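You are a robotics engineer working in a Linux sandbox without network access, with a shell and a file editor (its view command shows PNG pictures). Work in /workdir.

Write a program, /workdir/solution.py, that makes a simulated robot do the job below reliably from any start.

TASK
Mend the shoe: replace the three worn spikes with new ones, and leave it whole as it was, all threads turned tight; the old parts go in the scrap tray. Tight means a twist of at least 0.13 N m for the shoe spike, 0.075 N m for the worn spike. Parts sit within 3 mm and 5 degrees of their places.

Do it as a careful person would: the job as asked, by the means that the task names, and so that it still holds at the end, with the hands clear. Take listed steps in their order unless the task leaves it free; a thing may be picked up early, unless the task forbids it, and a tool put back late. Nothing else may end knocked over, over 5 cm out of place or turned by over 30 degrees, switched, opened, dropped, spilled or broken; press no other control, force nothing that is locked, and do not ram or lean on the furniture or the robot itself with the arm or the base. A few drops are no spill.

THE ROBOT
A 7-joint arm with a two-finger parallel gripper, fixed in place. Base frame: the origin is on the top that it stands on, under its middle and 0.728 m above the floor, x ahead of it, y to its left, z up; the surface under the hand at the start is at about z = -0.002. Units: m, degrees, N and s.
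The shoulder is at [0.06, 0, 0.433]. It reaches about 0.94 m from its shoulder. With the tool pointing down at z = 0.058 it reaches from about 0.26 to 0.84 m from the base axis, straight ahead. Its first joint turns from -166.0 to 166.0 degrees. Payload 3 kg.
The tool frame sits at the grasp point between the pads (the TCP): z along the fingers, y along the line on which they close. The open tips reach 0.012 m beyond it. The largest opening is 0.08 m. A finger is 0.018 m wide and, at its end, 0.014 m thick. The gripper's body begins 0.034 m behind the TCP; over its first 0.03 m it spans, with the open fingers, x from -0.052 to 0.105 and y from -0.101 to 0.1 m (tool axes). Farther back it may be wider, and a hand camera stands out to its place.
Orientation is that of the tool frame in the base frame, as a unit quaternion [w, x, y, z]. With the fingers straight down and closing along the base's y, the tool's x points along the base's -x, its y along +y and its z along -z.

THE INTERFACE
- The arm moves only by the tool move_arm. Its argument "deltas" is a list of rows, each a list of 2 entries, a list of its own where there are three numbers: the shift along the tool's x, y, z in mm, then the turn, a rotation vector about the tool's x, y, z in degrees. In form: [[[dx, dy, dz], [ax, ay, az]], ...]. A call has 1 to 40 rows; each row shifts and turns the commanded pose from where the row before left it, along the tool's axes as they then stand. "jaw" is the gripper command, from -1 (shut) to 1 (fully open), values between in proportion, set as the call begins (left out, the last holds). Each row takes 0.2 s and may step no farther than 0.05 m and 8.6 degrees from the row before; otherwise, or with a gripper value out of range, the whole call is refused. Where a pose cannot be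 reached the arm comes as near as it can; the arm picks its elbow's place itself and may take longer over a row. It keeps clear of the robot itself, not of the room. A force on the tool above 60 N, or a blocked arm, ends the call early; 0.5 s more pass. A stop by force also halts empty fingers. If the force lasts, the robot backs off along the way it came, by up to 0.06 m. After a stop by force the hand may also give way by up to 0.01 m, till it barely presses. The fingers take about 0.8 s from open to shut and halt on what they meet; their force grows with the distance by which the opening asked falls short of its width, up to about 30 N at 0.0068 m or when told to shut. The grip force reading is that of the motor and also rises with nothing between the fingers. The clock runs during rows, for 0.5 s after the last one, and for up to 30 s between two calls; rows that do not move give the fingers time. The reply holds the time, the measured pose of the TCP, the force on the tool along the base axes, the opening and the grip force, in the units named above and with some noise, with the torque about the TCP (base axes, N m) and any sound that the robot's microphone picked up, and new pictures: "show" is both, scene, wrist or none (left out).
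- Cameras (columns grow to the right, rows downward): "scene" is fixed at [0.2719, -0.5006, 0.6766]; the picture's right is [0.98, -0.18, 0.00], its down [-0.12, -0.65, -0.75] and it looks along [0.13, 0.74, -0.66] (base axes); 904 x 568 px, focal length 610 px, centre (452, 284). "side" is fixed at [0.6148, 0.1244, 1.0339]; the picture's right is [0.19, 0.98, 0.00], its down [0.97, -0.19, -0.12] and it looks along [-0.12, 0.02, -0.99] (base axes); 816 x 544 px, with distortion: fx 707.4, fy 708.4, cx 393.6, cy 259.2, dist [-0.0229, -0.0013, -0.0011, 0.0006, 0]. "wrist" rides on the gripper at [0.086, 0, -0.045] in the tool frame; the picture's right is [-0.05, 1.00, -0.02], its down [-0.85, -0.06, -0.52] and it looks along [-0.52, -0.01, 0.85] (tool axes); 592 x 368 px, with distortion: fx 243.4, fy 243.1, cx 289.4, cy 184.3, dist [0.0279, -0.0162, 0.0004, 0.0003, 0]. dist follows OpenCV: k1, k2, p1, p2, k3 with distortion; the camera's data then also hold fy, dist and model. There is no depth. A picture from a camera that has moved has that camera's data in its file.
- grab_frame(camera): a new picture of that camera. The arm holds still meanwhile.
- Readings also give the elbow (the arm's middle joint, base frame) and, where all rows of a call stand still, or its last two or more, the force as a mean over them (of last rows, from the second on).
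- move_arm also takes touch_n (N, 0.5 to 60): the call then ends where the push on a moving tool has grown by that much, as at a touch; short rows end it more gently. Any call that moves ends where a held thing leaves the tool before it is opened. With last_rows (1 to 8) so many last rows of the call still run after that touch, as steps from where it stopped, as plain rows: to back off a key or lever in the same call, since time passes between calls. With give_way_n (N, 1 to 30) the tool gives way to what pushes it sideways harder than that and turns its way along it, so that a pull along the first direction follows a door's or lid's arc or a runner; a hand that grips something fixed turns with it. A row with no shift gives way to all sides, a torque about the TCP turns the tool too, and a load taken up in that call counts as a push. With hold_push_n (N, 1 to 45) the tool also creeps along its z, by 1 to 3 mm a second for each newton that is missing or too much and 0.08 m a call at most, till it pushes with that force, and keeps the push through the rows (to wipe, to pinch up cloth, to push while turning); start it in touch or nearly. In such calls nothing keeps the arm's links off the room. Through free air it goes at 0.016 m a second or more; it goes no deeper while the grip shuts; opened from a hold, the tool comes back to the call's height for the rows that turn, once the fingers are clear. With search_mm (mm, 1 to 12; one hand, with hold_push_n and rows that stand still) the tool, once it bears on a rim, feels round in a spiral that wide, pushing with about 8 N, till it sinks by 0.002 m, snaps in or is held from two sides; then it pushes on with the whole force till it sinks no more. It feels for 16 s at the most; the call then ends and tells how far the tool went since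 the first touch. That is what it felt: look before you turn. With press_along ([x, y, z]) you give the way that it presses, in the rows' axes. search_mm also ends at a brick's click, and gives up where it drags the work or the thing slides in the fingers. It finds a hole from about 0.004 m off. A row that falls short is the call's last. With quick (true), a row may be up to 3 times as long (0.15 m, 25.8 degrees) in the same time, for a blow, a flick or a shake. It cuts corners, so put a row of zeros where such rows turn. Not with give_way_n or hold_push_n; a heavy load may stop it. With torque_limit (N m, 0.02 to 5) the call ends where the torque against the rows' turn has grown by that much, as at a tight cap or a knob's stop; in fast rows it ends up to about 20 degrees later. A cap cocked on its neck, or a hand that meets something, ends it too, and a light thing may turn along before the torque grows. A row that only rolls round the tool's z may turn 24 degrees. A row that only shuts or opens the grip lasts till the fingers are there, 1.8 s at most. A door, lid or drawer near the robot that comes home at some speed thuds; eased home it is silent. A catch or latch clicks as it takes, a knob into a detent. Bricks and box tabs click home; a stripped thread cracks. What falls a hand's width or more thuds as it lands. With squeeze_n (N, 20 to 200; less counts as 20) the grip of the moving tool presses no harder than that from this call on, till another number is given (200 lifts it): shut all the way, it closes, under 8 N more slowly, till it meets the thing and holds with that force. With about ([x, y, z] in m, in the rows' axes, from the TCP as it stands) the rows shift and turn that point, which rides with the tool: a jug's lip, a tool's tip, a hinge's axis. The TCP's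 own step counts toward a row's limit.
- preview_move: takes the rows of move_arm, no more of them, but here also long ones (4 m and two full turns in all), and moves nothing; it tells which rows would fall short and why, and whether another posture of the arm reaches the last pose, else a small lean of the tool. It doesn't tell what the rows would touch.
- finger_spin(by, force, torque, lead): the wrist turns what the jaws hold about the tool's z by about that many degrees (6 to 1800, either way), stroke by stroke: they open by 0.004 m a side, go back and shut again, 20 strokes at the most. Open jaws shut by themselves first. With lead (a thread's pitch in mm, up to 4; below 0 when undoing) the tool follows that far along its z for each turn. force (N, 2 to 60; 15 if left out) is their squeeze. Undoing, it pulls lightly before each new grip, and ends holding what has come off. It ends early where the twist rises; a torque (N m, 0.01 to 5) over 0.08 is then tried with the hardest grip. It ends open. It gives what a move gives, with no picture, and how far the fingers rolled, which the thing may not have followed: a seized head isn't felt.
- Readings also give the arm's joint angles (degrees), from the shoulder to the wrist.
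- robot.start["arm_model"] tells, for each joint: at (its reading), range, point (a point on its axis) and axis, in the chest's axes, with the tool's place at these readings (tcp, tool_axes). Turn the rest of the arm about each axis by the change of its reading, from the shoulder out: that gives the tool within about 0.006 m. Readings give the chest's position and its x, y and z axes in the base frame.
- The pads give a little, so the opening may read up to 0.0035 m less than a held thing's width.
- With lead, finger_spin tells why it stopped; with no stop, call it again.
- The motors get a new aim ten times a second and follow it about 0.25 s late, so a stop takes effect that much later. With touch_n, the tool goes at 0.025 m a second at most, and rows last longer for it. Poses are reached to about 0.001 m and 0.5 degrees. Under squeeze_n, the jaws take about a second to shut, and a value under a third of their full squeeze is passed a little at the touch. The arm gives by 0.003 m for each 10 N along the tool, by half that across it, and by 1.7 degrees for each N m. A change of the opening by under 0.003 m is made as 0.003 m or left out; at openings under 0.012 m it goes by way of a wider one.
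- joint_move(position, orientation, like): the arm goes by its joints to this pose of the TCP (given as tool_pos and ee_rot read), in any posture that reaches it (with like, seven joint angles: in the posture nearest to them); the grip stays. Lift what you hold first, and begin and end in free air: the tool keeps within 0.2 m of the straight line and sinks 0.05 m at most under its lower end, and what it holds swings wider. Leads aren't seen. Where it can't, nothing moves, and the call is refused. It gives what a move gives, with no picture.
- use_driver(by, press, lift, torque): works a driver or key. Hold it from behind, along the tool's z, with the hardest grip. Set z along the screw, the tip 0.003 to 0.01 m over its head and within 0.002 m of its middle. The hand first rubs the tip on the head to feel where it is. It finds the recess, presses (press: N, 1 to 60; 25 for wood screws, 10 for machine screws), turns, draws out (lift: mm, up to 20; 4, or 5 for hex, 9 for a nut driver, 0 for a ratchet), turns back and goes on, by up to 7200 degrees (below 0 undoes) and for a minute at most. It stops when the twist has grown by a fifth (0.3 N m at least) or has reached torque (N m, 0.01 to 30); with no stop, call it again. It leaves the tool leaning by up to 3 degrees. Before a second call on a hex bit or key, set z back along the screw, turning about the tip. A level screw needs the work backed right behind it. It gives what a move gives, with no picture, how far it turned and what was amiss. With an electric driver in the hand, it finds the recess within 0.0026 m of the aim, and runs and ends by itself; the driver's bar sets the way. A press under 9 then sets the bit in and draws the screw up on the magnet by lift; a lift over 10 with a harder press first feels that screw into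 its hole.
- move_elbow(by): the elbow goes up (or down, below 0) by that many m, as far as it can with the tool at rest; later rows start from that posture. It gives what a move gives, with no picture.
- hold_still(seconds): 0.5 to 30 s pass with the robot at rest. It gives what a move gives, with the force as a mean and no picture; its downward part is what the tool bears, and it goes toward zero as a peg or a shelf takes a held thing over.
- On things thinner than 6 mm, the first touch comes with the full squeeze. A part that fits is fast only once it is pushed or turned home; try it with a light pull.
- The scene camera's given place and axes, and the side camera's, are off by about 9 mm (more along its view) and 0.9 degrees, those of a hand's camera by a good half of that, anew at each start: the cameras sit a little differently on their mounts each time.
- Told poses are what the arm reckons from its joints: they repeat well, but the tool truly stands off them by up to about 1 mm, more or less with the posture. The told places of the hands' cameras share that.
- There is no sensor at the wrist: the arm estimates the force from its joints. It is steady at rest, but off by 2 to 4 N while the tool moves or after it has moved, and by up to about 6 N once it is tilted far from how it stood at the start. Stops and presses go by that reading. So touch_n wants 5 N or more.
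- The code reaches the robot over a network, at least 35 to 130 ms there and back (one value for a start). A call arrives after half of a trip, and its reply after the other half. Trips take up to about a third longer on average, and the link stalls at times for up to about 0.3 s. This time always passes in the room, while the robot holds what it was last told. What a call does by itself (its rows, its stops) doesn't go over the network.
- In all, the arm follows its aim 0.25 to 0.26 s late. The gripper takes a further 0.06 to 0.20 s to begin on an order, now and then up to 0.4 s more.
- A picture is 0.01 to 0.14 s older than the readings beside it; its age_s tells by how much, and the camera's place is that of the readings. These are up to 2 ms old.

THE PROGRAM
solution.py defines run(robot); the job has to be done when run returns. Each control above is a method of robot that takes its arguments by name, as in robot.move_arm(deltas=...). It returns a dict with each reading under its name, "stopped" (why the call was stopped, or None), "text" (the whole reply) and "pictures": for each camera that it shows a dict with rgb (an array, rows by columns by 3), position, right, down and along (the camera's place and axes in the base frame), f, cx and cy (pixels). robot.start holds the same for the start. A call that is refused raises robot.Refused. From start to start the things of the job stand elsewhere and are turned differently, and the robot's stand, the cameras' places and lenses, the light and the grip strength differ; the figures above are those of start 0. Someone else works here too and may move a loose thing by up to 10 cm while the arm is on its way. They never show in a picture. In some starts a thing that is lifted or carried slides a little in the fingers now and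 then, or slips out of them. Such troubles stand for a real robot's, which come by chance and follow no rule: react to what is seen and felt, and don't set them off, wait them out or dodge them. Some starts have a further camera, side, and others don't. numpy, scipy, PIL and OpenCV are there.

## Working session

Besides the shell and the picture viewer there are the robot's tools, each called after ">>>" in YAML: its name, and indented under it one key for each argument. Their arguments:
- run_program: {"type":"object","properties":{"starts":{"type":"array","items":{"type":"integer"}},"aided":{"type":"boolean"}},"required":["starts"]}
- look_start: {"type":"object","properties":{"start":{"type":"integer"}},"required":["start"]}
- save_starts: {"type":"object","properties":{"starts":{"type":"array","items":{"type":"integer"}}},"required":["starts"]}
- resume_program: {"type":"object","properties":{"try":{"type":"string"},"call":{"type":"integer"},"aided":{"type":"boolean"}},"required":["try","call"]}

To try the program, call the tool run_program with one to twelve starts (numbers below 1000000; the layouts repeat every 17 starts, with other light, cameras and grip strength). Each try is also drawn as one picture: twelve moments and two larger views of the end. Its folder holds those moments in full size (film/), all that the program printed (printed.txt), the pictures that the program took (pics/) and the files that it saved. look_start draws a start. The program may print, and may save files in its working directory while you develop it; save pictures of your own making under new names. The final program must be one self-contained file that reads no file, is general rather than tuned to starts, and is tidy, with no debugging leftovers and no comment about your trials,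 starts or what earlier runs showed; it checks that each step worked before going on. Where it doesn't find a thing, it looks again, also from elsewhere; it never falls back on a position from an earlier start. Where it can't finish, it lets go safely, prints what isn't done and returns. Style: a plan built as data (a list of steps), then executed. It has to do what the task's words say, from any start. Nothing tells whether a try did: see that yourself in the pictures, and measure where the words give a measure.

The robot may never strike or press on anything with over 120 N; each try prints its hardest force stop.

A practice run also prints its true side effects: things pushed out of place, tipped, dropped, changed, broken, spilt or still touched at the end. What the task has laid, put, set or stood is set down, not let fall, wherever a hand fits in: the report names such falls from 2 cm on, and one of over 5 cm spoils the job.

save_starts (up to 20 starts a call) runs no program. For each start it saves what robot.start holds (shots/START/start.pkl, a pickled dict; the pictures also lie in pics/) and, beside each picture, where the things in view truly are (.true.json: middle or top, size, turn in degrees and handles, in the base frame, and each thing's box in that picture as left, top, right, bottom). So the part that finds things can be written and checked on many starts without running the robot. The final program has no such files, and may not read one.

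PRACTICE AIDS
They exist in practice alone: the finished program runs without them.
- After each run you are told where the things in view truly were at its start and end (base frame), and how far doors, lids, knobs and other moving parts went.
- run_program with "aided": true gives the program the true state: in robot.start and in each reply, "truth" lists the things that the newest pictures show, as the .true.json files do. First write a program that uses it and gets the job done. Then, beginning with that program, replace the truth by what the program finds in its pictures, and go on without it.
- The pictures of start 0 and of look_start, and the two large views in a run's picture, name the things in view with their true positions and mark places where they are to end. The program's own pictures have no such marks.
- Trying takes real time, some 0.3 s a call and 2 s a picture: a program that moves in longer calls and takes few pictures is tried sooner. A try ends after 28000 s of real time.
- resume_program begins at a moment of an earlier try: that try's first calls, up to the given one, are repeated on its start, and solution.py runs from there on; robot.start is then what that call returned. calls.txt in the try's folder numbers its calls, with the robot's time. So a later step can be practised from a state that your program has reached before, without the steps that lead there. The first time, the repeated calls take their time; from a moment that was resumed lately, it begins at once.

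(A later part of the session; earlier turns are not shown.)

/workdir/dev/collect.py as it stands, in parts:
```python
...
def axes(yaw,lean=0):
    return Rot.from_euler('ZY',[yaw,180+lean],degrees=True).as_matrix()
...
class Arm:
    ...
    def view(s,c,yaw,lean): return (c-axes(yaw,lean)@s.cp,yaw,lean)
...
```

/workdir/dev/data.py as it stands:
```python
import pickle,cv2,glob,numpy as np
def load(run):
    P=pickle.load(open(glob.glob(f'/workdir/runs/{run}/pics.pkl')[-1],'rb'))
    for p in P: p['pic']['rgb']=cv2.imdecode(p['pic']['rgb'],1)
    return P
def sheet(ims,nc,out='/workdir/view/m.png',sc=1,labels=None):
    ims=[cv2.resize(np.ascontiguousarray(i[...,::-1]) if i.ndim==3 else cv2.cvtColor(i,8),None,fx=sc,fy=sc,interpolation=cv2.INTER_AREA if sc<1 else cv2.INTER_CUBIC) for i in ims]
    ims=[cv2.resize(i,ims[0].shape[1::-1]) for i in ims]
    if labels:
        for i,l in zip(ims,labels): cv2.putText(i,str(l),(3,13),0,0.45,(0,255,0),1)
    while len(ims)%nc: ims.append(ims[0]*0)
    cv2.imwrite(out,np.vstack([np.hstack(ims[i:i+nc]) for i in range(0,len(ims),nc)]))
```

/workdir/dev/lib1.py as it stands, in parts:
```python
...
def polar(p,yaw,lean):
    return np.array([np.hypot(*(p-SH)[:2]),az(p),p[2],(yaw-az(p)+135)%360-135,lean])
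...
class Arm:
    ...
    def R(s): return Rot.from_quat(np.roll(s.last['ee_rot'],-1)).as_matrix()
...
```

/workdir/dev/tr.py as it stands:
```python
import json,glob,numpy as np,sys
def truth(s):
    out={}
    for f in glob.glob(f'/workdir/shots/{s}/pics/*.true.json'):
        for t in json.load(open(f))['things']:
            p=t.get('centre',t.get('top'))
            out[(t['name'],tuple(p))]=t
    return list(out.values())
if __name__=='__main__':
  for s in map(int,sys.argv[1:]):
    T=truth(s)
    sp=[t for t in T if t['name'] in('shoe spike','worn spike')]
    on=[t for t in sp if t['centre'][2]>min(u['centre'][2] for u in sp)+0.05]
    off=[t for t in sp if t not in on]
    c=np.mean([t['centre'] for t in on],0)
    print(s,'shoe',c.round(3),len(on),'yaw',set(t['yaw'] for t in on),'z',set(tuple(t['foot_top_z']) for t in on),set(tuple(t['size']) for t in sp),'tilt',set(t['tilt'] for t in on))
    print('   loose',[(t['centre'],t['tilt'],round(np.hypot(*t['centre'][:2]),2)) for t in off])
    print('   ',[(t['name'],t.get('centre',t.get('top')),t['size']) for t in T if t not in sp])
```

```bash
cd /workdir/dev; python3 -c "
from data import *
from lib1 import *
P=load('008_start9')
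for p in P[8:40]:
    l=p['last']; R=Rot.from_quat(np.roll(l['ee_rot'],-1)).as_matrix()
    if p['tag']!='scene': print(p['tag'],p.get('what',''),np.round(polar(np.array(l['tool_pos']),np.degrees(np.arctan2(-R[0,1],R[1,1])),np.degrees(np.arctan2(R[2,0],-R[2,2]))),2).tolist(),np.round(l['joint angles']).astype(int).tolist(),np.round(l['elbow'],2))
ims=[];lab=[]
for s in (8,3,6,7,10,11,13,14,16):
  P=load('008_start%d'%s)
  Q=[p for p in P if p['tag']=='pick2' or p.get('what') in('gripped','over','touch')][:4]
  for p in Q: ims.append(p['pic']['rgb'][208:368,200:400]); lab.append('%d %s'%(s,p.get('what',p['tag'])))
sheet(ims,8,sc=1.2,labels=lab)
"
```

```text
calib  [0.45, 57.88, 0.29, 180.53, 0.11] [54, -3, 4, 145, 1, 37, -181] [0.1  0.06 0.75]
calib  [0.45, 57.4, 0.28, 91.16, 10.1] [49, -1, 11, 146, -17, 37, -76] [0.1  0.06 0.75]
calib  [0.46, 59.26, 0.29, -0.59, 0.1] [47, -3, 13, 145, 1, 38, 0] [0.09 0.06 0.75]
calib  [0.46, 59.66, 0.28, -91.35, 9.85] [44, 0, 14, 144, 16, 37, 76] [0.1  0.07 0.75]
local  [0.33, 43.18, 0.22, -59.72, 25.01] [34, -3, 2, 158, 29, 45, 28] [0.11 0.04 0.75]
local  [0.32, 44.29, 0.22, 19.07, 25.18] [38, 0, 9, 153, -9, 52, -9] [0.11 0.06 0.75]
local  [0.32, 43.57, 0.22, 99.67, 24.83] [38, -10, 11, 168, -50, 30, -48] [0.07 0.03 0.76]
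local  [0.32, 42.27, 0.22, 180.93, 25.26] [96, -7, -65, 159, -151, 1, -43] [0.13 0.   0.75]
local  [0.41, 86.47, 0.22, 180.52, 24.93] [164, -55, -98, 158, -111, 42, -111] [0.34 0.   0.6 ]
local  [0.49, 46.55, 0.22, 99.94, 25.0] [158, -52, -102, 133, -85, 76, -39] [ 0.33 -0.02  0.62]
local  [0.5, 45.75, 0.22, 180.3, 24.73] [138, -57, -103, 143, -105, 42, -115] [ 0.32 -0.12  0.59]
hover  [0.45, 55.28, 0.18, -14.93, -0.07] [156, -48, -108, 141, -71, 48, 62] [ 0.32 -0.03  0.63]
held off [0.44, 55.38, 0.16, 105.17, -0.15] [154, -58, -108, 140, -80, 54, -54] [ 0.35 -0.05  0.58]
held lifted [0.44, 55.4, 0.2, 105.14, -0.15] [150, -56, -101, 142, -75, 57, -57] [ 0.33 -0.06  0.6 ]
held tray [0.58, 53.75, 0.22, 130.6, -0.12] [164, -90, -91, 114, -90, 89, -86] [ 0.39 -0.01  0.43]
tray  [0.61, 50.26, 0.17, 140.19, 0.03] [164, -99, -91, 108, -99, 90, -99] [ 0.38 -0.01  0.38]
hover  [0.61, 50.45, 0.18, 132.19, 0.13] [164, -98, -91, 109, -98, 91, -90] [ 0.38 -0.01  0.39]
held off [0.6, 51.76, 0.18, 104.0, -0.16] [164, -98, -91, 111, -98, 92, -62] [ 0.38 -0.01  0.38]
held lifted [0.6, 51.68, 0.22, 104.08, 0.16] [164, -93, -89, 111, -93, 92, -61] [ 0.39 -0.01  0.42]
held tray [0.6, 51.57, 0.22, 104.64, 0.0] [164, -90, -91, 111, -90, 89, -62] [ 0.39 -0.01  0.43]
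tray  [0.6, 51.57, 0.22, 104.64, -0.14] [164, -90, -91, 111, -90, 90, -62] [ 0.39 -0.01  0.43]
hover  [0.57, 54.22, 0.18, -15.32, -0.03] [164, -84, -98, 116, -88, 80, 60] [ 0.39 -0.01  0.46]
held off [0.57, 54.26, 0.16, 105.12, -0.02] [164, -88, -99, 116, -92, 81, -60] [ 0.39 -0.01  0.43]
held lifted [0.57, 54.27, 0.2, 105.11, -0.02] [163, -83, -97, 116, -87, 81, -60] [ 0.39 -0.01  0.46]
held tray [0.58, 53.97, 0.22, 108.54, 0.0] [164, -94, -88, 115, -94, 93, -64] [ 0.39 -0.01  0.41]
tray  [0.61, 50.78, 0.17, 125.32, -0.14] [164, -99, -92, 109, -99, 90, -84] [ 0.38 -0.01  0.38]
```

View /workdir/view/m.png

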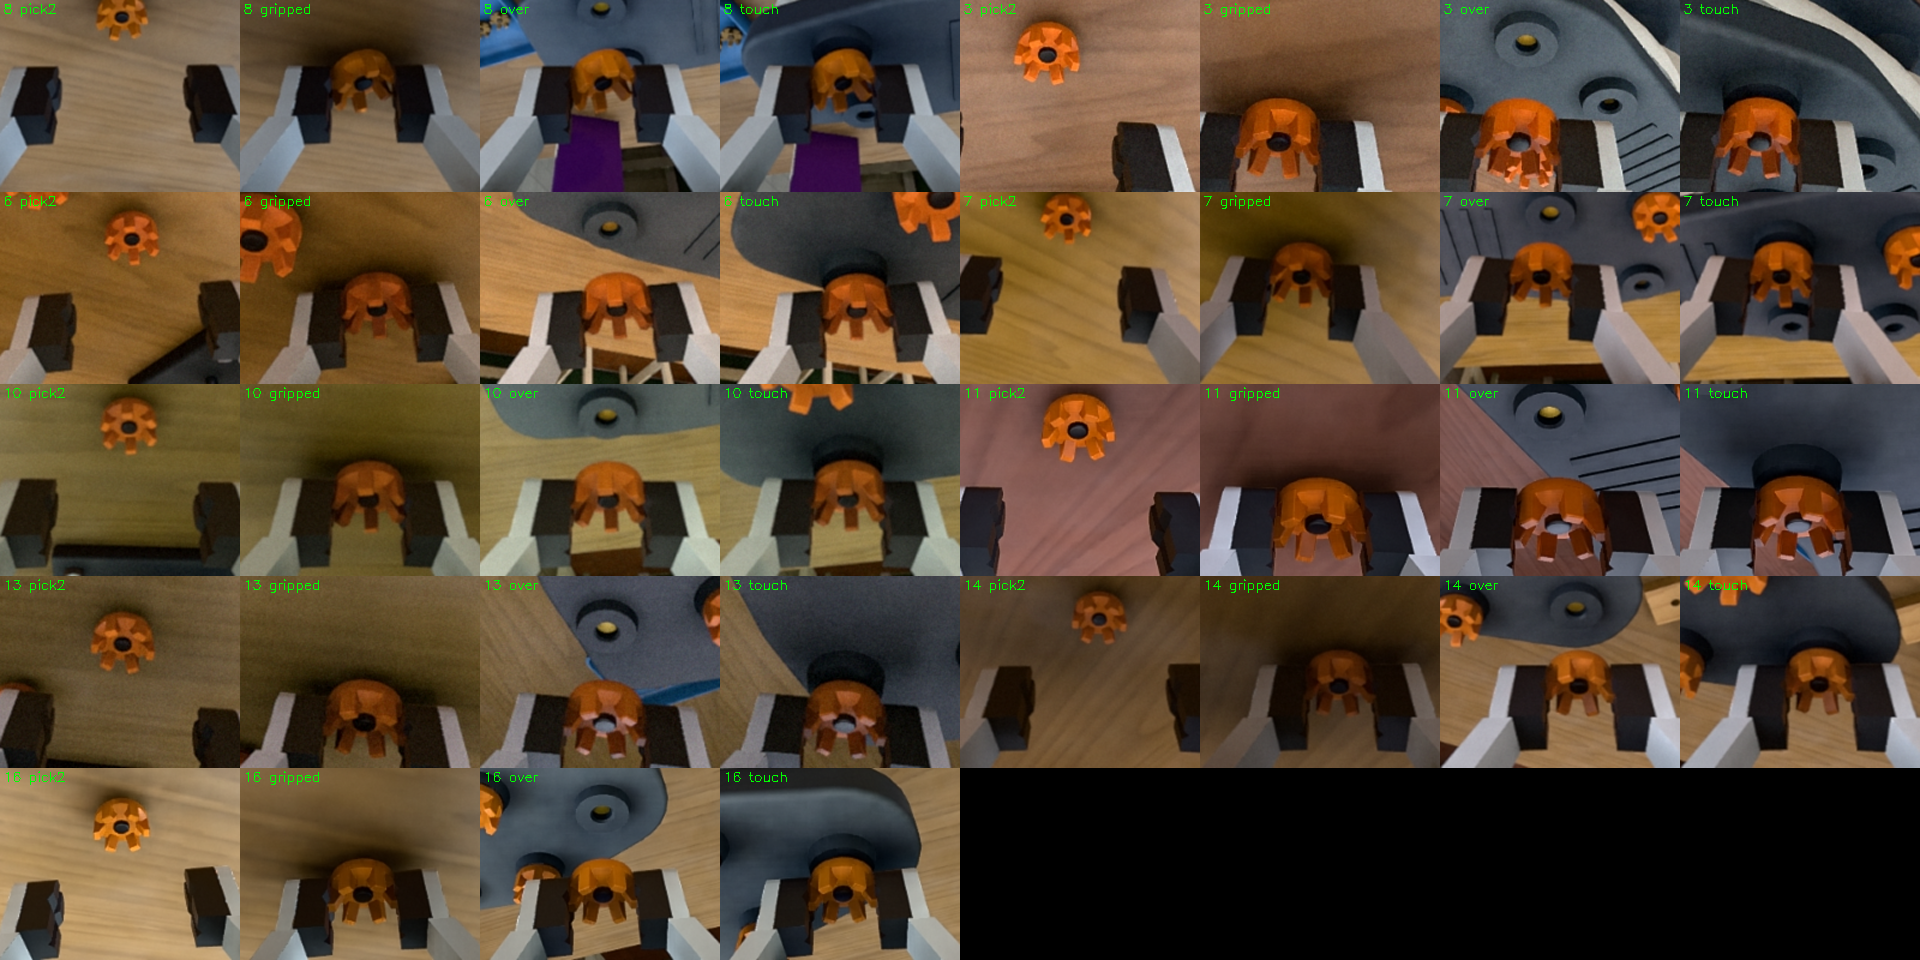

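```bash
cd /workdir/dev
cat > p0_head.py <<'E'
"""Mend the shoe: unscrew the worn spikes, lay them in the scrap tray and screw new ones in."""
from collections import namedtuple
from dataclasses import dataclass
from itertools import combinations

import cv2
import numpy as np
from scipy.optimize import least_squares
from scipy.spatial import cKDTree
from scipy.spatial.transform import Rotation

UP = np.array([0.0, 0.0, 1.0])


def heading(degrees):
    return np.array([np.cos(np.radians(degrees)), np.sin(np.radians(degrees)), 0.0])


def bearing(vector):
    return np.degrees(np.arctan2(vector[1], vector[0]))


def at_height(point, z):
    return np.array([point[0], point[1], z])


def apart(a, b):
    """Distance as seen from above."""
    return np.linalg.norm((np.asarray(a) - b)[..., :2], axis=-1)


def angle_between(a, b):
    return np.degrees(np.arccos(np.clip(np.dot(a, b), -1, 1)))
E
cat > p1_vis.py <<'E'
from p0_head import *
USUAL_RADIUS = 0.0115
USUAL_SOLE_HEIGHT = 0.14

class View:
    """An undistorted picture with the place and axes (right, down, along) of its camera."""

    def __init__(self, picture, mount=np.zeros(6)):
        self.f = picture["f"]
        self.lens = np.array([[self.f, 0, picture["cx"]], [0, picture.get("fy", self.f), picture["cy"]], [0, 0, 1]])
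        self.rgb = np.asarray(picture["rgb"], np.float32)
        if "dist" in picture:
            self.rgb = cv2.undistort(self.rgb, self.lens, np.asarray(picture["dist"], float))
        self.size = self.rgb.shape[1::-1]
        self.told_place = np.asarray(picture["position"], float)
        self.told_turn = Rotation.from_matrix(np.column_stack([picture[k] for k in ("right", "down", "along")]))
        self.correct(mount)

    def correct(self, mount):
        """Apply the error of the camera's mount: a shift and a turn in its own axes."""
        self.place = self.told_place + self.told_turn.apply(mount[:3])
        self.axes = (self.told_turn * Rotation.from_rotvec(mount[3:])).as_matrix()

    def depth(self, points):
        return (points - self.place) @ self.axes[:, 2]

    def pixel(self, points):
        seen = (points - self.place) @ self.axes @ self.lens.T
        return seen[..., :2] / np.maximum(seen[..., 2:], 1e-4)

    def ray(self, pixels):
        pixels = np.asarray(pixels, float)
        rays = np.concatenate([pixels, np.ones_like(pixels[..., :1])], -1) @ np.linalg.inv(self.lens).T @ self.axes.T
        return rays / np.linalg.norm(rays, axis=-1, keepdims=True)

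    def on_level(self, pixels, z):
        rays = self.ray(pixels)
        return self.place + rays * ((z - self.place[2]) / np.minimum(rays[..., 2], -1e-3))[..., None]

    def shows(self, point, margin=0):
        u, v = self.pixel(point)
        return margin <= u < self.size[0] - margin and margin <= v < self.size[1] - margin

    def from_level(self, z):
        """The homography that takes (x, y) on a level plane to pixels."""
        return self.lens @ self.axes.T @ np.column_stack([[1, 0, 0], [0, 1, 0], z * UP - self.place])


def warmth(rgb):
    """High on orange and tan, near zero on grey, below zero on blue."""
    return (rgb[..., 0] - rgb[..., 2]) / (rgb[..., 0] + rgb[..., 2] + 25)


def orangeness(rgb):
    red, green, blue = np.moveaxis(rgb, -1, 0)
    return (red - 0.8 * green - 0.2 * blue) / (red + green + 130)


Blob = namedtuple("Blob", "pixel radius inside around")


def blobs(view, measure, levels, z, radius):
    """Patches of a spike's size, were they at height z, that stand out from their surroundings by the measure."""
    image = cv2.GaussianBlur(measure(view.rgb), (0, 0), 0.7)
    found = []
    for level in levels:
        outlines, _ = cv2.findContours((image > level).astype(np.uint8), cv2.RETR_LIST, cv2.CHAIN_APPROX_NONE)
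        for outline in outlines:
            area = -cv2.contourArea(outline, oriented=True)
            if area < 12:
                continue
            middle, reach = cv2.minEnclosingCircle(outline)
            size = np.sqrt(area / np.pi) + 0.5
            expected = view.f * radius / view.depth(view.on_level(middle, z))
            if not 0.6 < size / expected < 1.45 or size < 0.68 * reach:
                continue
            ring = [np.add(middle, (1.15 * reach + 2) * heading(a)[:2]) for a in range(0, 360, 15)]
            if np.min(ring) < -2 or np.any(np.max(ring, 0) > np.add(view.size, 1)):
                continue
            inside = np.median(sample(view.rgb, middle + 0.7 * (outline[:, 0] - middle)), 0)
            around = np.median(sample(view.rgb, ring), 0)
            miss = abs(level - (measure(inside) + measure(around)) / 2)
            found.append((miss, Blob(outline[:, 0].mean(0), size, inside, around)))
    kept = []
    for _, blob in sorted(found, key=lambda entry: entry[0]):
        if all(np.linalg.norm(blob.pixel - other.pixel) > other.radius for other in kept):
            kept.append(blob)
    return kept


def sample(image, pixels):
    pixels = np.asarray(pixels, np.float32)[None]
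    return cv2.remap(image, pixels, None, cv2.INTER_LINEAR, borderMode=cv2.BORDER_REPLICATE)[0]


def sole_blobs(view, z=USUAL_SOLE_HEIGHT, radius=USUAL_RADIUS):
    """Spikes of either colour against the grey sole."""
    return [b for b in blobs(view, warmth, np.arange(0.0, 0.45, 0.05), z, radius)
            if warmth(b.around) < 0.14 and warmth(b.inside) > max(0.12, warmth(b.around) + 0.17)]


def orange_blobs(view, z, radius=USUAL_RADIUS):
    return [b for b in blobs(view, orangeness, np.arange(0.08, 0.3, 0.015), z, radius)
            if orangeness(b.inside) > max(0.15, orangeness(b.around) + 0.035)]


def button(view, blob):
    """The pixel of the colourless button in a spike's middle."""
    half = int(1.2 * blob.radius) + 2
    patch = cv2.getRectSubPix(view.rgb, (2 * half + 1,) * 2, tuple(blob.pixel))
    colour = cv2.resize(warmth(patch), None, fx=5, fy=5, interpolation=cv2.INTER_CUBIC)
    width = 2 * int(2.2 * blob.radius) + 1
    dip = cv2.morphologyEx(colour, cv2.MORPH_BLACKHAT, cv2.getStructuringElement(cv2.MORPH_ELLIPSE, (width, width)))
    offsets = (np.indices(dip.shape)[::-1].transpose(1, 2, 0) - 2) / 5 - half
    smooth = cv2.GaussianBlur(dip, (0, 0), 0.7 * blob.radius) * (np.linalg.norm(offsets, axis=2) < 0.45 * blob.radius)
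    middle = offsets.reshape(-1, 2)[smooth.argmax()]
    for _ in range(3):
        near = np.linalg.norm(offsets - middle, axis=2) < 0.4 * blob.radius
        weight = np.clip(dip[near] / max(dip[near].max(), 1e-6) - 0.35, 1e-9, 0.4)
        middle = weight @ offsets[near] / weight.sum()
    return blob.pixel + middle
E
cat > t1.py <<'E'
from p1_vis import *
from data import *
from tr import truth
import time
RUNS={1:'007_start1',2:'007_start2',5:'007_start5',**{s:'008_start%d'%s for s in (3,4,6,7,8,9,10,11,13,14,15,16)}}
if __name__=='__main__':
  for s,r in RUNS.items():
    T=[t for t in truth(s) if t['name'] in('shoe spike','worn spike')]
    C=np.array([t['centre'] for t in T]); 
    P=[p for p in load(r) if p['tag']=='survey']
    st=pickle.load(open(f'/workdir/shots/{s}/start.pkl','rb'))['pictures']
    cnt=np.zeros(len(T),int); fp=[0,0]; oo=[];ww=[];con=[]; t0=time.time()
    for p in P:
        v=View(p['pic'])
        for k,B in enumerate((sole_blobs(v),orange_blobs(v,0.005))):
          for b in B:
            d=np.linalg.norm(v.pixel(C)-b.pixel,axis=1); i=d.argmin()
            if d[i]<14:
                if (C[i,2]<0.05)==k: cnt[i]+=1
                (oo if T[i]['name']=='shoe spike' else ww).append(orangeness(b.inside))
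                if k and C[i,2]<0.05: con.append(orangeness(b.inside)-orangeness(b.around))
            else: fp[k]+=1
    fx=[]
    for c in('scene','side','wrist'):
        v=View(st[c]); B=sole_blobs(v); d=[np.linalg.norm(v.pixel(C)-b.pixel,axis=1).min() for b in B]
        fx.append((sum(int(x<30) for x in d),sum(int(x>=30) for x in d)))
    print(s,'sole',cnt[C[:,2]>0.05],'loose',cnt[C[:,2]<0.05],'fp',fp,'or %.2f-%.2f worn %.2f-%.2f con %.2f'%(min(oo),max(oo),min(ww),max(ww),min(con)),fx,{p.get('model') for p in st.values()},round(time.time()-t0,1))
E
python3 t1.py
```

```text
1 sole [8 8 6 6 7 8 8] loose [6 8 7] fp [2, 3] or 0.24-0.28 worn 0.11-0.12 con 0.11 [(7, 1), (7, 1), (6, 0)] {None, 'radial'} 4.5
2 sole [8 8 8 8 8 8 7] loose [6 6 8] fp [3, 3] or 0.22-0.26 worn 0.09-0.11 con 0.10 [(7, 0), (7, 1), (4, 1)] {None, 'radial'} 6.9
5 sole [7 8 8 6 7 8 8] loose [7 8 7] fp [7, 9] or 0.19-0.21 worn 0.07-0.08 con 0.08 [(7, 0), (7, 0), (5, 1)] {None, 'radial'} 5.7
3 sole [8 8 8 8 8 8 8] loose [8 8 8] fp [3, 11] or 0.23-0.28 worn 0.11-0.12 con 0.13 [(7, 0), (7, 0), (3, 1)] {None, 'radial'} 6.0
4 sole [8 8 8 8 8 7 7] loose [6 8 8] fp [6, 13] or 0.22-0.27 worn 0.08-0.09 con 0.14 [(5, 2), (7, 0), (6, 0)] {None, 'radial'} 8.6
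6 sole [8 8 8 7 6 7 8] loose [8 8 7] fp [1, 2] or 0.20-0.28 worn 0.12-0.13 con 0.06 [(6, 1), (7, 1), (5, 0)] {None, 'radial'} 6.3
7 sole [8 8 7 7 8 8 8] loose [8 8 8] fp [5, 8] or 0.24-0.27 worn 0.12-0.13 con 0.10 [(4, 3), (7, 0), (7, 1)] {None, 'radial'} 10.4
8 sole [8 8 8 8 8 8 7] loose [6 8 8] fp [4, 1] or 0.16-0.21 worn 0.06-0.07 con 0.10 [(6, 1), (7, 0), (0, 0)] {None, 'radial'} 3.7
9 sole [8 8 8 8 8 6 5] loose [8 8 7] fp [4, 9] or 0.18-0.23 worn 0.10-0.10 con 0.07 [(6, 2), (7, 0), (0, 0)] {None, 'radial'} 9.6
10 sole [8 8 8 8 7 8 8] loose [8 7 5] fp [2, 3] or 0.19-0.23 worn 0.08-0.09 con 0.12 [(4, 0), (8, 0), (7, 0)] {None, 'radial'} 10.5
11 sole [8 8 8 8 8 8 8] loose [5 8 7] fp [0, 2] or 0.23-0.28 worn 0.11-0.13 con 0.12 [(7, 1), (7, 0), (7, 1)] {None, 'radial'} 6.7
13 sole [8 8 8 8 8 8 6] loose [8 8 8] fp [1, 2] or 0.19-0.24 worn 0.09-0.11 con 0.11 [(5, 4), (7, 0), (6, 0)] {None, 'radial'} 4.5
14 sole [8 8 8 8 8 6 8] loose [8 5 7] fp [5, 5] or 0.20-0.23 worn 0.10-0.11 con 0.10 [(3, 1), (7, 0), (5, 0)] {None, 'radial'} 6.9
15 sole [8 8 8 8 8 8 8] loose [8 8 8] fp [1, 11] or 0.21-0.27 worn 0.10-0.11 con 0.12 [(4, 1), (7, 0), (6, 1)] {None, 'radial'} 4.5
16 sole [8 8 8 8 8 8 7] loose [7 7 8] fp [1, 8] or 0.18-0.23 worn 0.07-0.09 con 0.10 [(5, 3), (7, 0), (5, 0)] {None, 'radial'} 6.1
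```

```bash
cd /workdir/dev; sed -i 's/max(0.15, orangeness(b.around) + 0.035)/max(0.13, orangeness(b.around) + 0.035)/' p1_vis.py; cat >> p1_vis.py <<'E'


@dataclass(eq=False)
class Spot:
    """A point in the room with the blobs that show it: a list of (view, blob)."""
    place: np.ndarray
    sightings: list

    @property
    def orangeness(self):
        return np.median([orangeness(blob.inside) for _, blob in self.sightings])

    @property
    def radius(self):
        return np.median([blob.radius * view.depth(self.place) / view.f for view, blob in self.sightings])


def crossing(origins, rays):
    """The point nearest to a bundle of rays; leading axes hold several bundles."""
    across = np.eye(3) - rays[..., :, None] * rays[..., None, :]
    return np.linalg.solve(across.sum(-3) + 1e-9 * np.eye(3), (across @ origins[..., None]).sum(-3))[..., 0]


def spots(sightings, heights, tolerance, least):
    """The points within a range of heights on which at least so many views agree."""
    numbers = np.unique([id(view) for view, _ in sightings], return_inverse=True)[1]
    pairs = [[i, j] for i, j in combinations(range(len(sightings)), 2) if numbers[i] != numbers[j]]
    if not pairs:
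        return []
    origins = np.array([view.place for view, _ in sightings])
    rays = np.array([view.ray(blob.pixel) for view, blob in sightings])
    points = crossing(origins[pairs], rays[pairs])
    points = points[(points[:, 2] > heights[0]) & (points[:, 2] < heights[1])]
    misses = np.linalg.norm(np.cross(points[:, None] - origins, rays), axis=2) / tolerance
    votes = np.where(misses < 1, 1 - 0.5 * misses, 0)[:, None] * (numbers == np.unique(numbers)[:, None])
    found = []
    while len(points):
        best = votes[votes.max(2).sum(1).argmax()]
        members = best.argmax(1)[best.max(1) > 0]
        if len(members) < least:
            break
        found.append(Spot(crossing(origins[members], rays[members]), [sightings[i] for i in members]))
        votes[:, :, members] = 0
    return found


def calibrate(marks):
    """Find the wrist camera's mount error from the buttons of spikes seen from many sides; returns it with the misfit."""
    seen = {}
    for number, mark in enumerate(marks):
        for view, blob in mark.sightings:
            if view.ray(blob.pixel)[2] < -0.7 and view.shows(mark.place, blob.radius):
                seen.setdefault(view, []).append([number, *button(view, blob)])
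    seen = {view: np.array(rows) for view, rows in seen.items()}

    def misses(unknowns):
        mount, places = unknowns[:6], unknowns[6:].reshape(-1, 3)
        errors = [0.3 * mount / 0.01]
        for view, rows in seen.items():
            view.correct(mount)
            errors.append((view.pixel(places[rows[:, 0].astype(int)]) - rows[:, 1:]).ravel())
        return np.concatenate(errors)

    guess = np.concatenate([np.zeros(6)] + [mark.place for mark in marks])
    fit = least_squares(misses, guess, loss="soft_l1", f_scale=0.5, x_scale=0.001)
    for mark, place in zip(marks, fit.x[6:].reshape(-1, 3)):
        mark.place = place
    return fit.x[:6], np.median(np.abs(misses(fit.x)))
E
cat > t2.py <<'E'
from t1 import *
def cal(P,both=True):
    V=[View(p['pic']) for p in P if p['tag']=='survey']
    def f(V,tol):
        S=spots([(v,b) for v in V for b in sole_blobs(v)],(0.07,0.22),tol,4)
        z=np.median([s.place[2] for s in S])
        L=spots([(v,b) for v in V for b in orange_blobs(v,0.005) if min(np.linalg.norm(v.pixel(s.place)-b.pixel) for s in S)>b.radius+2],(-0.03,0.04),tol*1.2,4)
        S.sort(key=lambda s:s.orangeness)
        m,e=calibrate(S[3:]+L)
        return S,L,m,e
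    r1=f(V,0.016)
    if not both: return r1
    V=[View(p['pic'],r1[2]) for p in P if p['tag'] in('survey','calib')]
    return r1,f(V,0.005)
if __name__=='__main__':
  M={}
  for s,r in RUNS.items():
    T=[t for t in truth(s) if t['name'] in('shoe spike','worn spike')]
    C=np.array([t['centre'][:2]+[(t['centre'][2]+sum(t['foot_top_z']))/3] for t in T]); k=(C[:,2].max()-C[:,2].min())/0.1317
    for S,L,m,e in cal(load(r)):
        E=np.array([x.place-C[np.linalg.norm(C-x.place,axis=1).argmin()] for x in S[3:]+L])*1000
        print(s,len(S),len(L),(m*1000).round(1),'px %.2f'%e,'mean',E.mean(0).round(1),'sd',E.std(0).round(1),'r/k %.2f'%(np.median([x.radius for x in S[3:]])*1000/k))
    M[s]=(m,k,np.array([x.place for x in S]),np.array([x.place for x in L]))
  pickle.dump(M,open('mounts.pkl','wb'))
E
python3 t2.py
```

```text
numpy/_core/fromnumeric.py:3860: RuntimeWarning: Mean of empty slice.
  return _methods._mean(a, axis=axis, dtype=dtype,
numpy/_core/_methods.py:144: RuntimeWarning: invalid value encountered in scalar divide
  ret = ret.dtype.type(ret / rcount)
Traceback (most recent call last):
  File "/workdir/dev/t2.py", line 20, in <module>
    for S,L,m,e in cal(load(r)):
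                   ~~~^^^^^^^^^
  File "/workdir/dev/t2.py", line 14, in cal
    return r1,f(V,0.005)
              ~^^^^^^^^^
  File "/workdir/dev/t2.py", line 7, in f
    L=spots([(v,b) for v in V for b in orange_blobs(v,0.005) if min(np.linalg.norm(v.pixel(s.place)-b.pixel) for s in S)>b.radius+2],(-0.03,0.04),tol*1.2,4)
                                                                ~~~^^^^^^^^^^^^^^^^^^^^^^^^^^^^^^^^^^^^^^^^^^^^^^^^^^^^^
ValueError: min() iterable argument is empty
```

```bash
cd /workdir/dev; python3 -c "
from t2 import *
P=load(RUNS[1])
S,L,m,e=cal(P,False)
print(m,e)
for s in S+L: print(s.place.round(3),len(s.sightings),round(s.orangeness,2))
for v,b in S[4].sightings: print(b.pixel.round(1),button(v,b).round(1),v.pixel(S[4].place).round(1))
"
```

```text
[-0.00320988  0.03914906 -0.00117718 -0.0071495  -0.00102028  0.00553516] 0.5286015463138085
[ 0.673 -0.214  0.156] 7 0.12
[ 0.664 -0.154  0.155] 8 0.12
[ 0.626 -0.113  0.155] 8 0.12
[ 0.554 -0.044  0.267] 6 0.27
[ 0.526 -0.068  0.268] 6 0.27
[ 0.586 -0.142  0.27 ] 8 0.27
[ 0.609 -0.171  0.269] 8 0.27
[ 0.567 -0.248  0.161] 8 0.26
[ 0.765 -0.088  0.159] 7 0.27
[ 0.418 -0.179  0.163] 6 0.26
[393.8 294.8] [396.  295.6] [397.  295.2]
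[318.  191.1] [319.3 189.7] [319.3 189.3]
[237.3 342.2] [235.6 343.6] [235.6 344. ]
[253.5 202.5] [251.  200.6] [252.2 200.8]
[213.8 254.7] [211.  253.9] [212.3 254. ]
[377.9 228.1] [379.9 227.1] [380.1 227.3]
```

```bash
cd /workdir/dev; python3 - <<'E'
s=open('p1_vis.py').read()
s=s.replace('''        errors = [0.3 * mount / 0.01]
        for view, rows in seen.items():
            view.correct(mount)
            errors.append((view.pixel(places[rows[:, 0].astype(int)]) - rows[:, 1:]).ravel())
        return np.concatenate(errors)
''','''        errors = [0.5 * mount / MOUNT_SPREAD]
        for view, rows in seen.items():
            view.correct(mount)
            off = (view.pixel(places[rows[:, 0].astype(int)]) - rows[:, 1:]).ravel()
            errors.append(off / (1 + off ** 2) ** 0.3)
        return np.concatenate(errors)
''').replace('loss="soft_l1", f_scale=0.5, ','').replace("USUAL_SOLE_HEIGHT = 0.14\n","USUAL_SOLE_HEIGHT = 0.14\nMOUNT_SPREAD = np.array([0.004, 0.004, 0.006, 0.008, 0.008, 0.008])\n")
open('p1_vis.py','w').write(s)
E
python3 t2.py | awk 'NR%2==0'
```

```text
1 7 3 [  1.7  -6.9   3.9 -11.9  -4.3  -4.2] px 0.50 mean [-0.8  1.2 -3.7] sd [1.8 1.6 2.4] r/k 12.62
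2 7 3 [ 3.7 -5.   1.9 -2.3 -2.8 -1.7] px 0.47 mean [-1.2  0.8  2. ] sd [1.1 1.2 2.5] r/k 12.17
5 7 3 [ 2.8 -4.1  1.2 -8.  -3.3 -4.9] px 0.35 mean [-0.1  2.3 11. ] sd [2.6 2.4 2.5] r/k 12.06
3 7 3 [-1.5 -3.7  5.4  5.  -3.8 -1.1] px 0.51 mean [-1.2 -0.5  7.7] sd [1.6 2.5 1.2] r/k 11.86
4 7 3 [ 1.9  4.9  6.2 -2.4 -7.3 -0.2] px 0.29 mean [-0.3  4.  12.8] sd [3.1 3.7 3.3] r/k 11.27
6 7 3 [-3.5  2.5  2.3 -0.3  1.9  3.9] px 0.56 mean [ 4.1  4.  18.5] sd [4.6 3.3 2.4] r/k 11.89
7 7 3 [ 1.1  6.4 -3.9  3.1 -4.3 -7.3] px 0.60 mean [-0.7  0.3  8.4] sd [3.6 2.1 1.7] r/k 12.01
8 7 3 [-1.3  6.9  4.9 -6.4  0.9  5.4] px 0.42 mean [ 0.3  5.7 21.5] sd [3.1 6.2 4.5] r/k 11.54
9 7 3 [  4.6   5.2   1.4 -12.9   3.1  -5.9] px 0.43 mean [ 2.   2.7 16.7] sd [4.4 3.1 2.7] r/k 11.73
10 7 3 [ -3.2   0.6   8.8 -14.7   2.2  12.6] px 0.61 mean [-1.4  1.1 11.2] sd [3.6 3.6 1.6] r/k 12.01
11 7 3 [-2.6 -3.7  5.6  2.8 -3.4  2.3] px 0.15 mean [ 0.5  0.  -1.6] sd [1.  0.7 3.6] r/k 11.82
13 7 3 [ 3.9 -1.4  1.4 -0.4 -7.7  5.9] px 0.32 mean [-1.4 -2.3  6.8] sd [2.4 2.2 1.7] r/k 11.90
14 7 3 [ 1.4  1.3 -5.7 -4.7 -6.4  2.6] px 0.45 mean [ 1.3 -0.4 16.6] sd [2.2 6.1 4.6] r/k 12.13
15 7 3 [ 3.4  3.6  1.   4.6 -0.4 -3.3] px 0.28 mean [-1.2  0.7 13.8] sd [4.6 1.8 1.5] r/k 11.98
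16 7 3 [  1.1  -3.3 -12.7  -4.4   1.3  -6.2] px 0.42 mean [ 1.7  1.6 11.9] sd [2.6 2.  2.6] r/k 11.68
```

```bash
cd /workdir/dev; cat > t3.py <<'E'
from t2 import *
for s in (1,8,6,14,11):
    T=[t for t in truth(s) if t['name'] in('shoe spike',)]
    C=np.array([t['centre'][:2]+[(t['centre'][2]+sum(t['foot_top_z']))/3+0.003] for t in T])
    P=[p for p in load(RUNS[s]) if p['tag'] in('survey','calib','local')]
    obs=[]
    for p in P:
        v=View(p['pic']); o=[]
        for b in sole_blobs(v)+orange_blobs(v,0.005):
            d=np.linalg.norm(v.pixel(C)-b.pixel,axis=1)
            if d.min()<14 and orangeness(b.inside)>0.16 and v.ray(b.pixel)[2]<-0.75: o.append([d.argmin(),*button(v,b)])
        if o: obs.append((v,np.array(o),p['tag']))
    def res(x,full):
        out=[]
        for v,o,_ in obs:
            v.correct(x[:6]); u=v.pixel(C[o[:,0].astype(int)]+x[10:].reshape(-1,3)[o[:,0].astype(int)])
            if full:
                d=u-v.lens[:2,2]; u=u+d*(x[6]+x[9]*(d**2).sum(1,keepdims=True)/v.f**2)+x[7:9]*v.f
            out.append((u-o[:,1:]).ravel())
        return out+[x[10:]*1000]
    for full in (0,1):
        f=least_squares(lambda x:np.concatenate(res(x,full)),np.zeros(10+C.size),loss='soft_l1',x_scale=0.001)
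        print(s,(f.x[:10]*1000).round(1),'med',np.median(abs(f.fun)).round(2),[round(float(np.median(abs(r))),1) for r in res(f.x,full)])
E
python3 t3.py
```

```text
1 [  0.6  -3.9   2.4  -9.3  -1.1  -1.7  54.8 -45.4   4.9 -13.6] med 0.67 [1.1, 0.9, 0.7, 0.7, 0.8, 1.3, 1.6, 1.0, 0.7, 0.4, 0.4, 0.7, 0.4, 0.3, 0.2, 0.2, 0.1, 0.2, 0.2, 0.3, 0.5, 0.3, 0.4]
1 [  1.   -4.3   5.9  -7.8  -2.8  -1.2 -10.7  -0.7  -2.3  -4. ] med 0.61 [1.2, 0.9, 0.7, 0.6, 0.7, 1.1, 1.6, 1.1, 0.3, 0.4, 0.1, 0.7, 0.1, 0.2, 0.3, 0.1, 0.3, 0.3, 0.1, 0.4, 0.2, 0.3, 0.4]
8 [ -1.5  -0.7   5.6 -10.    0.9  -0.4  24.9  -8.4  45.8  27.8] med 0.63 [1.0, 1.0, 1.1, 1.1, 1.1, 1.0, 0.8, 1.0, 0.2, 0.2, 0.4, 0.5, 0.6, 0.3, 0.1, 0.4, 0.5, 0.2, 0.6, 0.4, 0.3, 0.5, 0.5]
8 [ -1.5  -0.6  10.8 -14.5  -0.3  -0.1 -22.8  -1.    5.6 -11.2] med 0.44 [1.0, 0.8, 1.0, 1.0, 1.0, 0.9, 0.3, 0.6, 0.2, 0.2, 0.2, 0.5, 0.6, 0.4, 0.2, 0.2, 0.5, 0.4, 0.2, 0.2, 0.3, 0.4, 0.3]
6 [ -4.6  -4.4   2.1  -4.    3.6   1.4  11.6   4.1 -56.8  35.8] med 0.99 [1.2, 0.9, 1.2, 1.5, 1.1, 1.0, 1.1, 1.1, 0.3, 0.5, 0.2, 0.6, 1.5, 0.6, 0.9, 0.9, 1.3, 0.6, 0.3, 0.7, 0.2, 1.9, 0.5, 0.9]
6 [ -4.1  -3.1   7.  -17.   -0.4   1.5 -18.8  -2.4  18.2  -8.5] med 0.91 [1.0, 1.1, 1.2, 1.2, 1.2, 1.1, 1.0, 0.8, 0.5, 0.6, 0.2, 0.5, 1.4, 0.6, 0.8, 0.8, 1.5, 0.7, 0.4, 0.5, 0.5, 1.9, 0.6, 0.6]
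14 [ 1.4 -2.8 -3.2 -3.8 -6.4  4.4 21.9 15.9 -1.6 52. ] med 0.51 [0.7, 1.1, 0.7, 1.5, 0.9, 0.6, 0.4, 0.6, 0.6, 0.5, 0.2, 0.5, 0.3, 0.3, 1.0, 0.5, 0.2, 0.5, 0.5, 0.4, 0.4, 0.5, 0.4, 0.3, 0.5]
14 [  1.8  -2.7   3.5  11.3  -6.7   3.9 -29.9   1.2 -13.7  -1.7] med 0.45 [0.5, 0.9, 0.8, 1.2, 0.8, 0.6, 0.2, 0.5, 0.6, 0.4, 0.3, 0.3, 0.4, 0.5, 0.4, 0.3, 0.3, 0.3, 0.2, 0.4, 0.1, 0.2, 0.3, 0.2, 0.3]
11 [ -2.6  -2.5   4.3   4.4  -3.6   1.4  -3.4  19.  -14.2  13.1] med 0.19 [0.3, 0.1, 0.1, 0.2, 0.1, 0.2, 0.3, 0.4, 0.3, 0.1, 0.0, 0.2, 0.3, 0.3, 0.5]
11 [ -2.7  -3.2   7.6   4.5  -6.8   2.2  -3.3  -3.9  -2.5 -18.6] med 0.18 [0.3, 0.1, 0.1, 0.2, 0.1, 0.3, 0.2, 0.3, 0.1, 0.1, 0.3, 0.3, 0.2, 0.1, 0.3]
```

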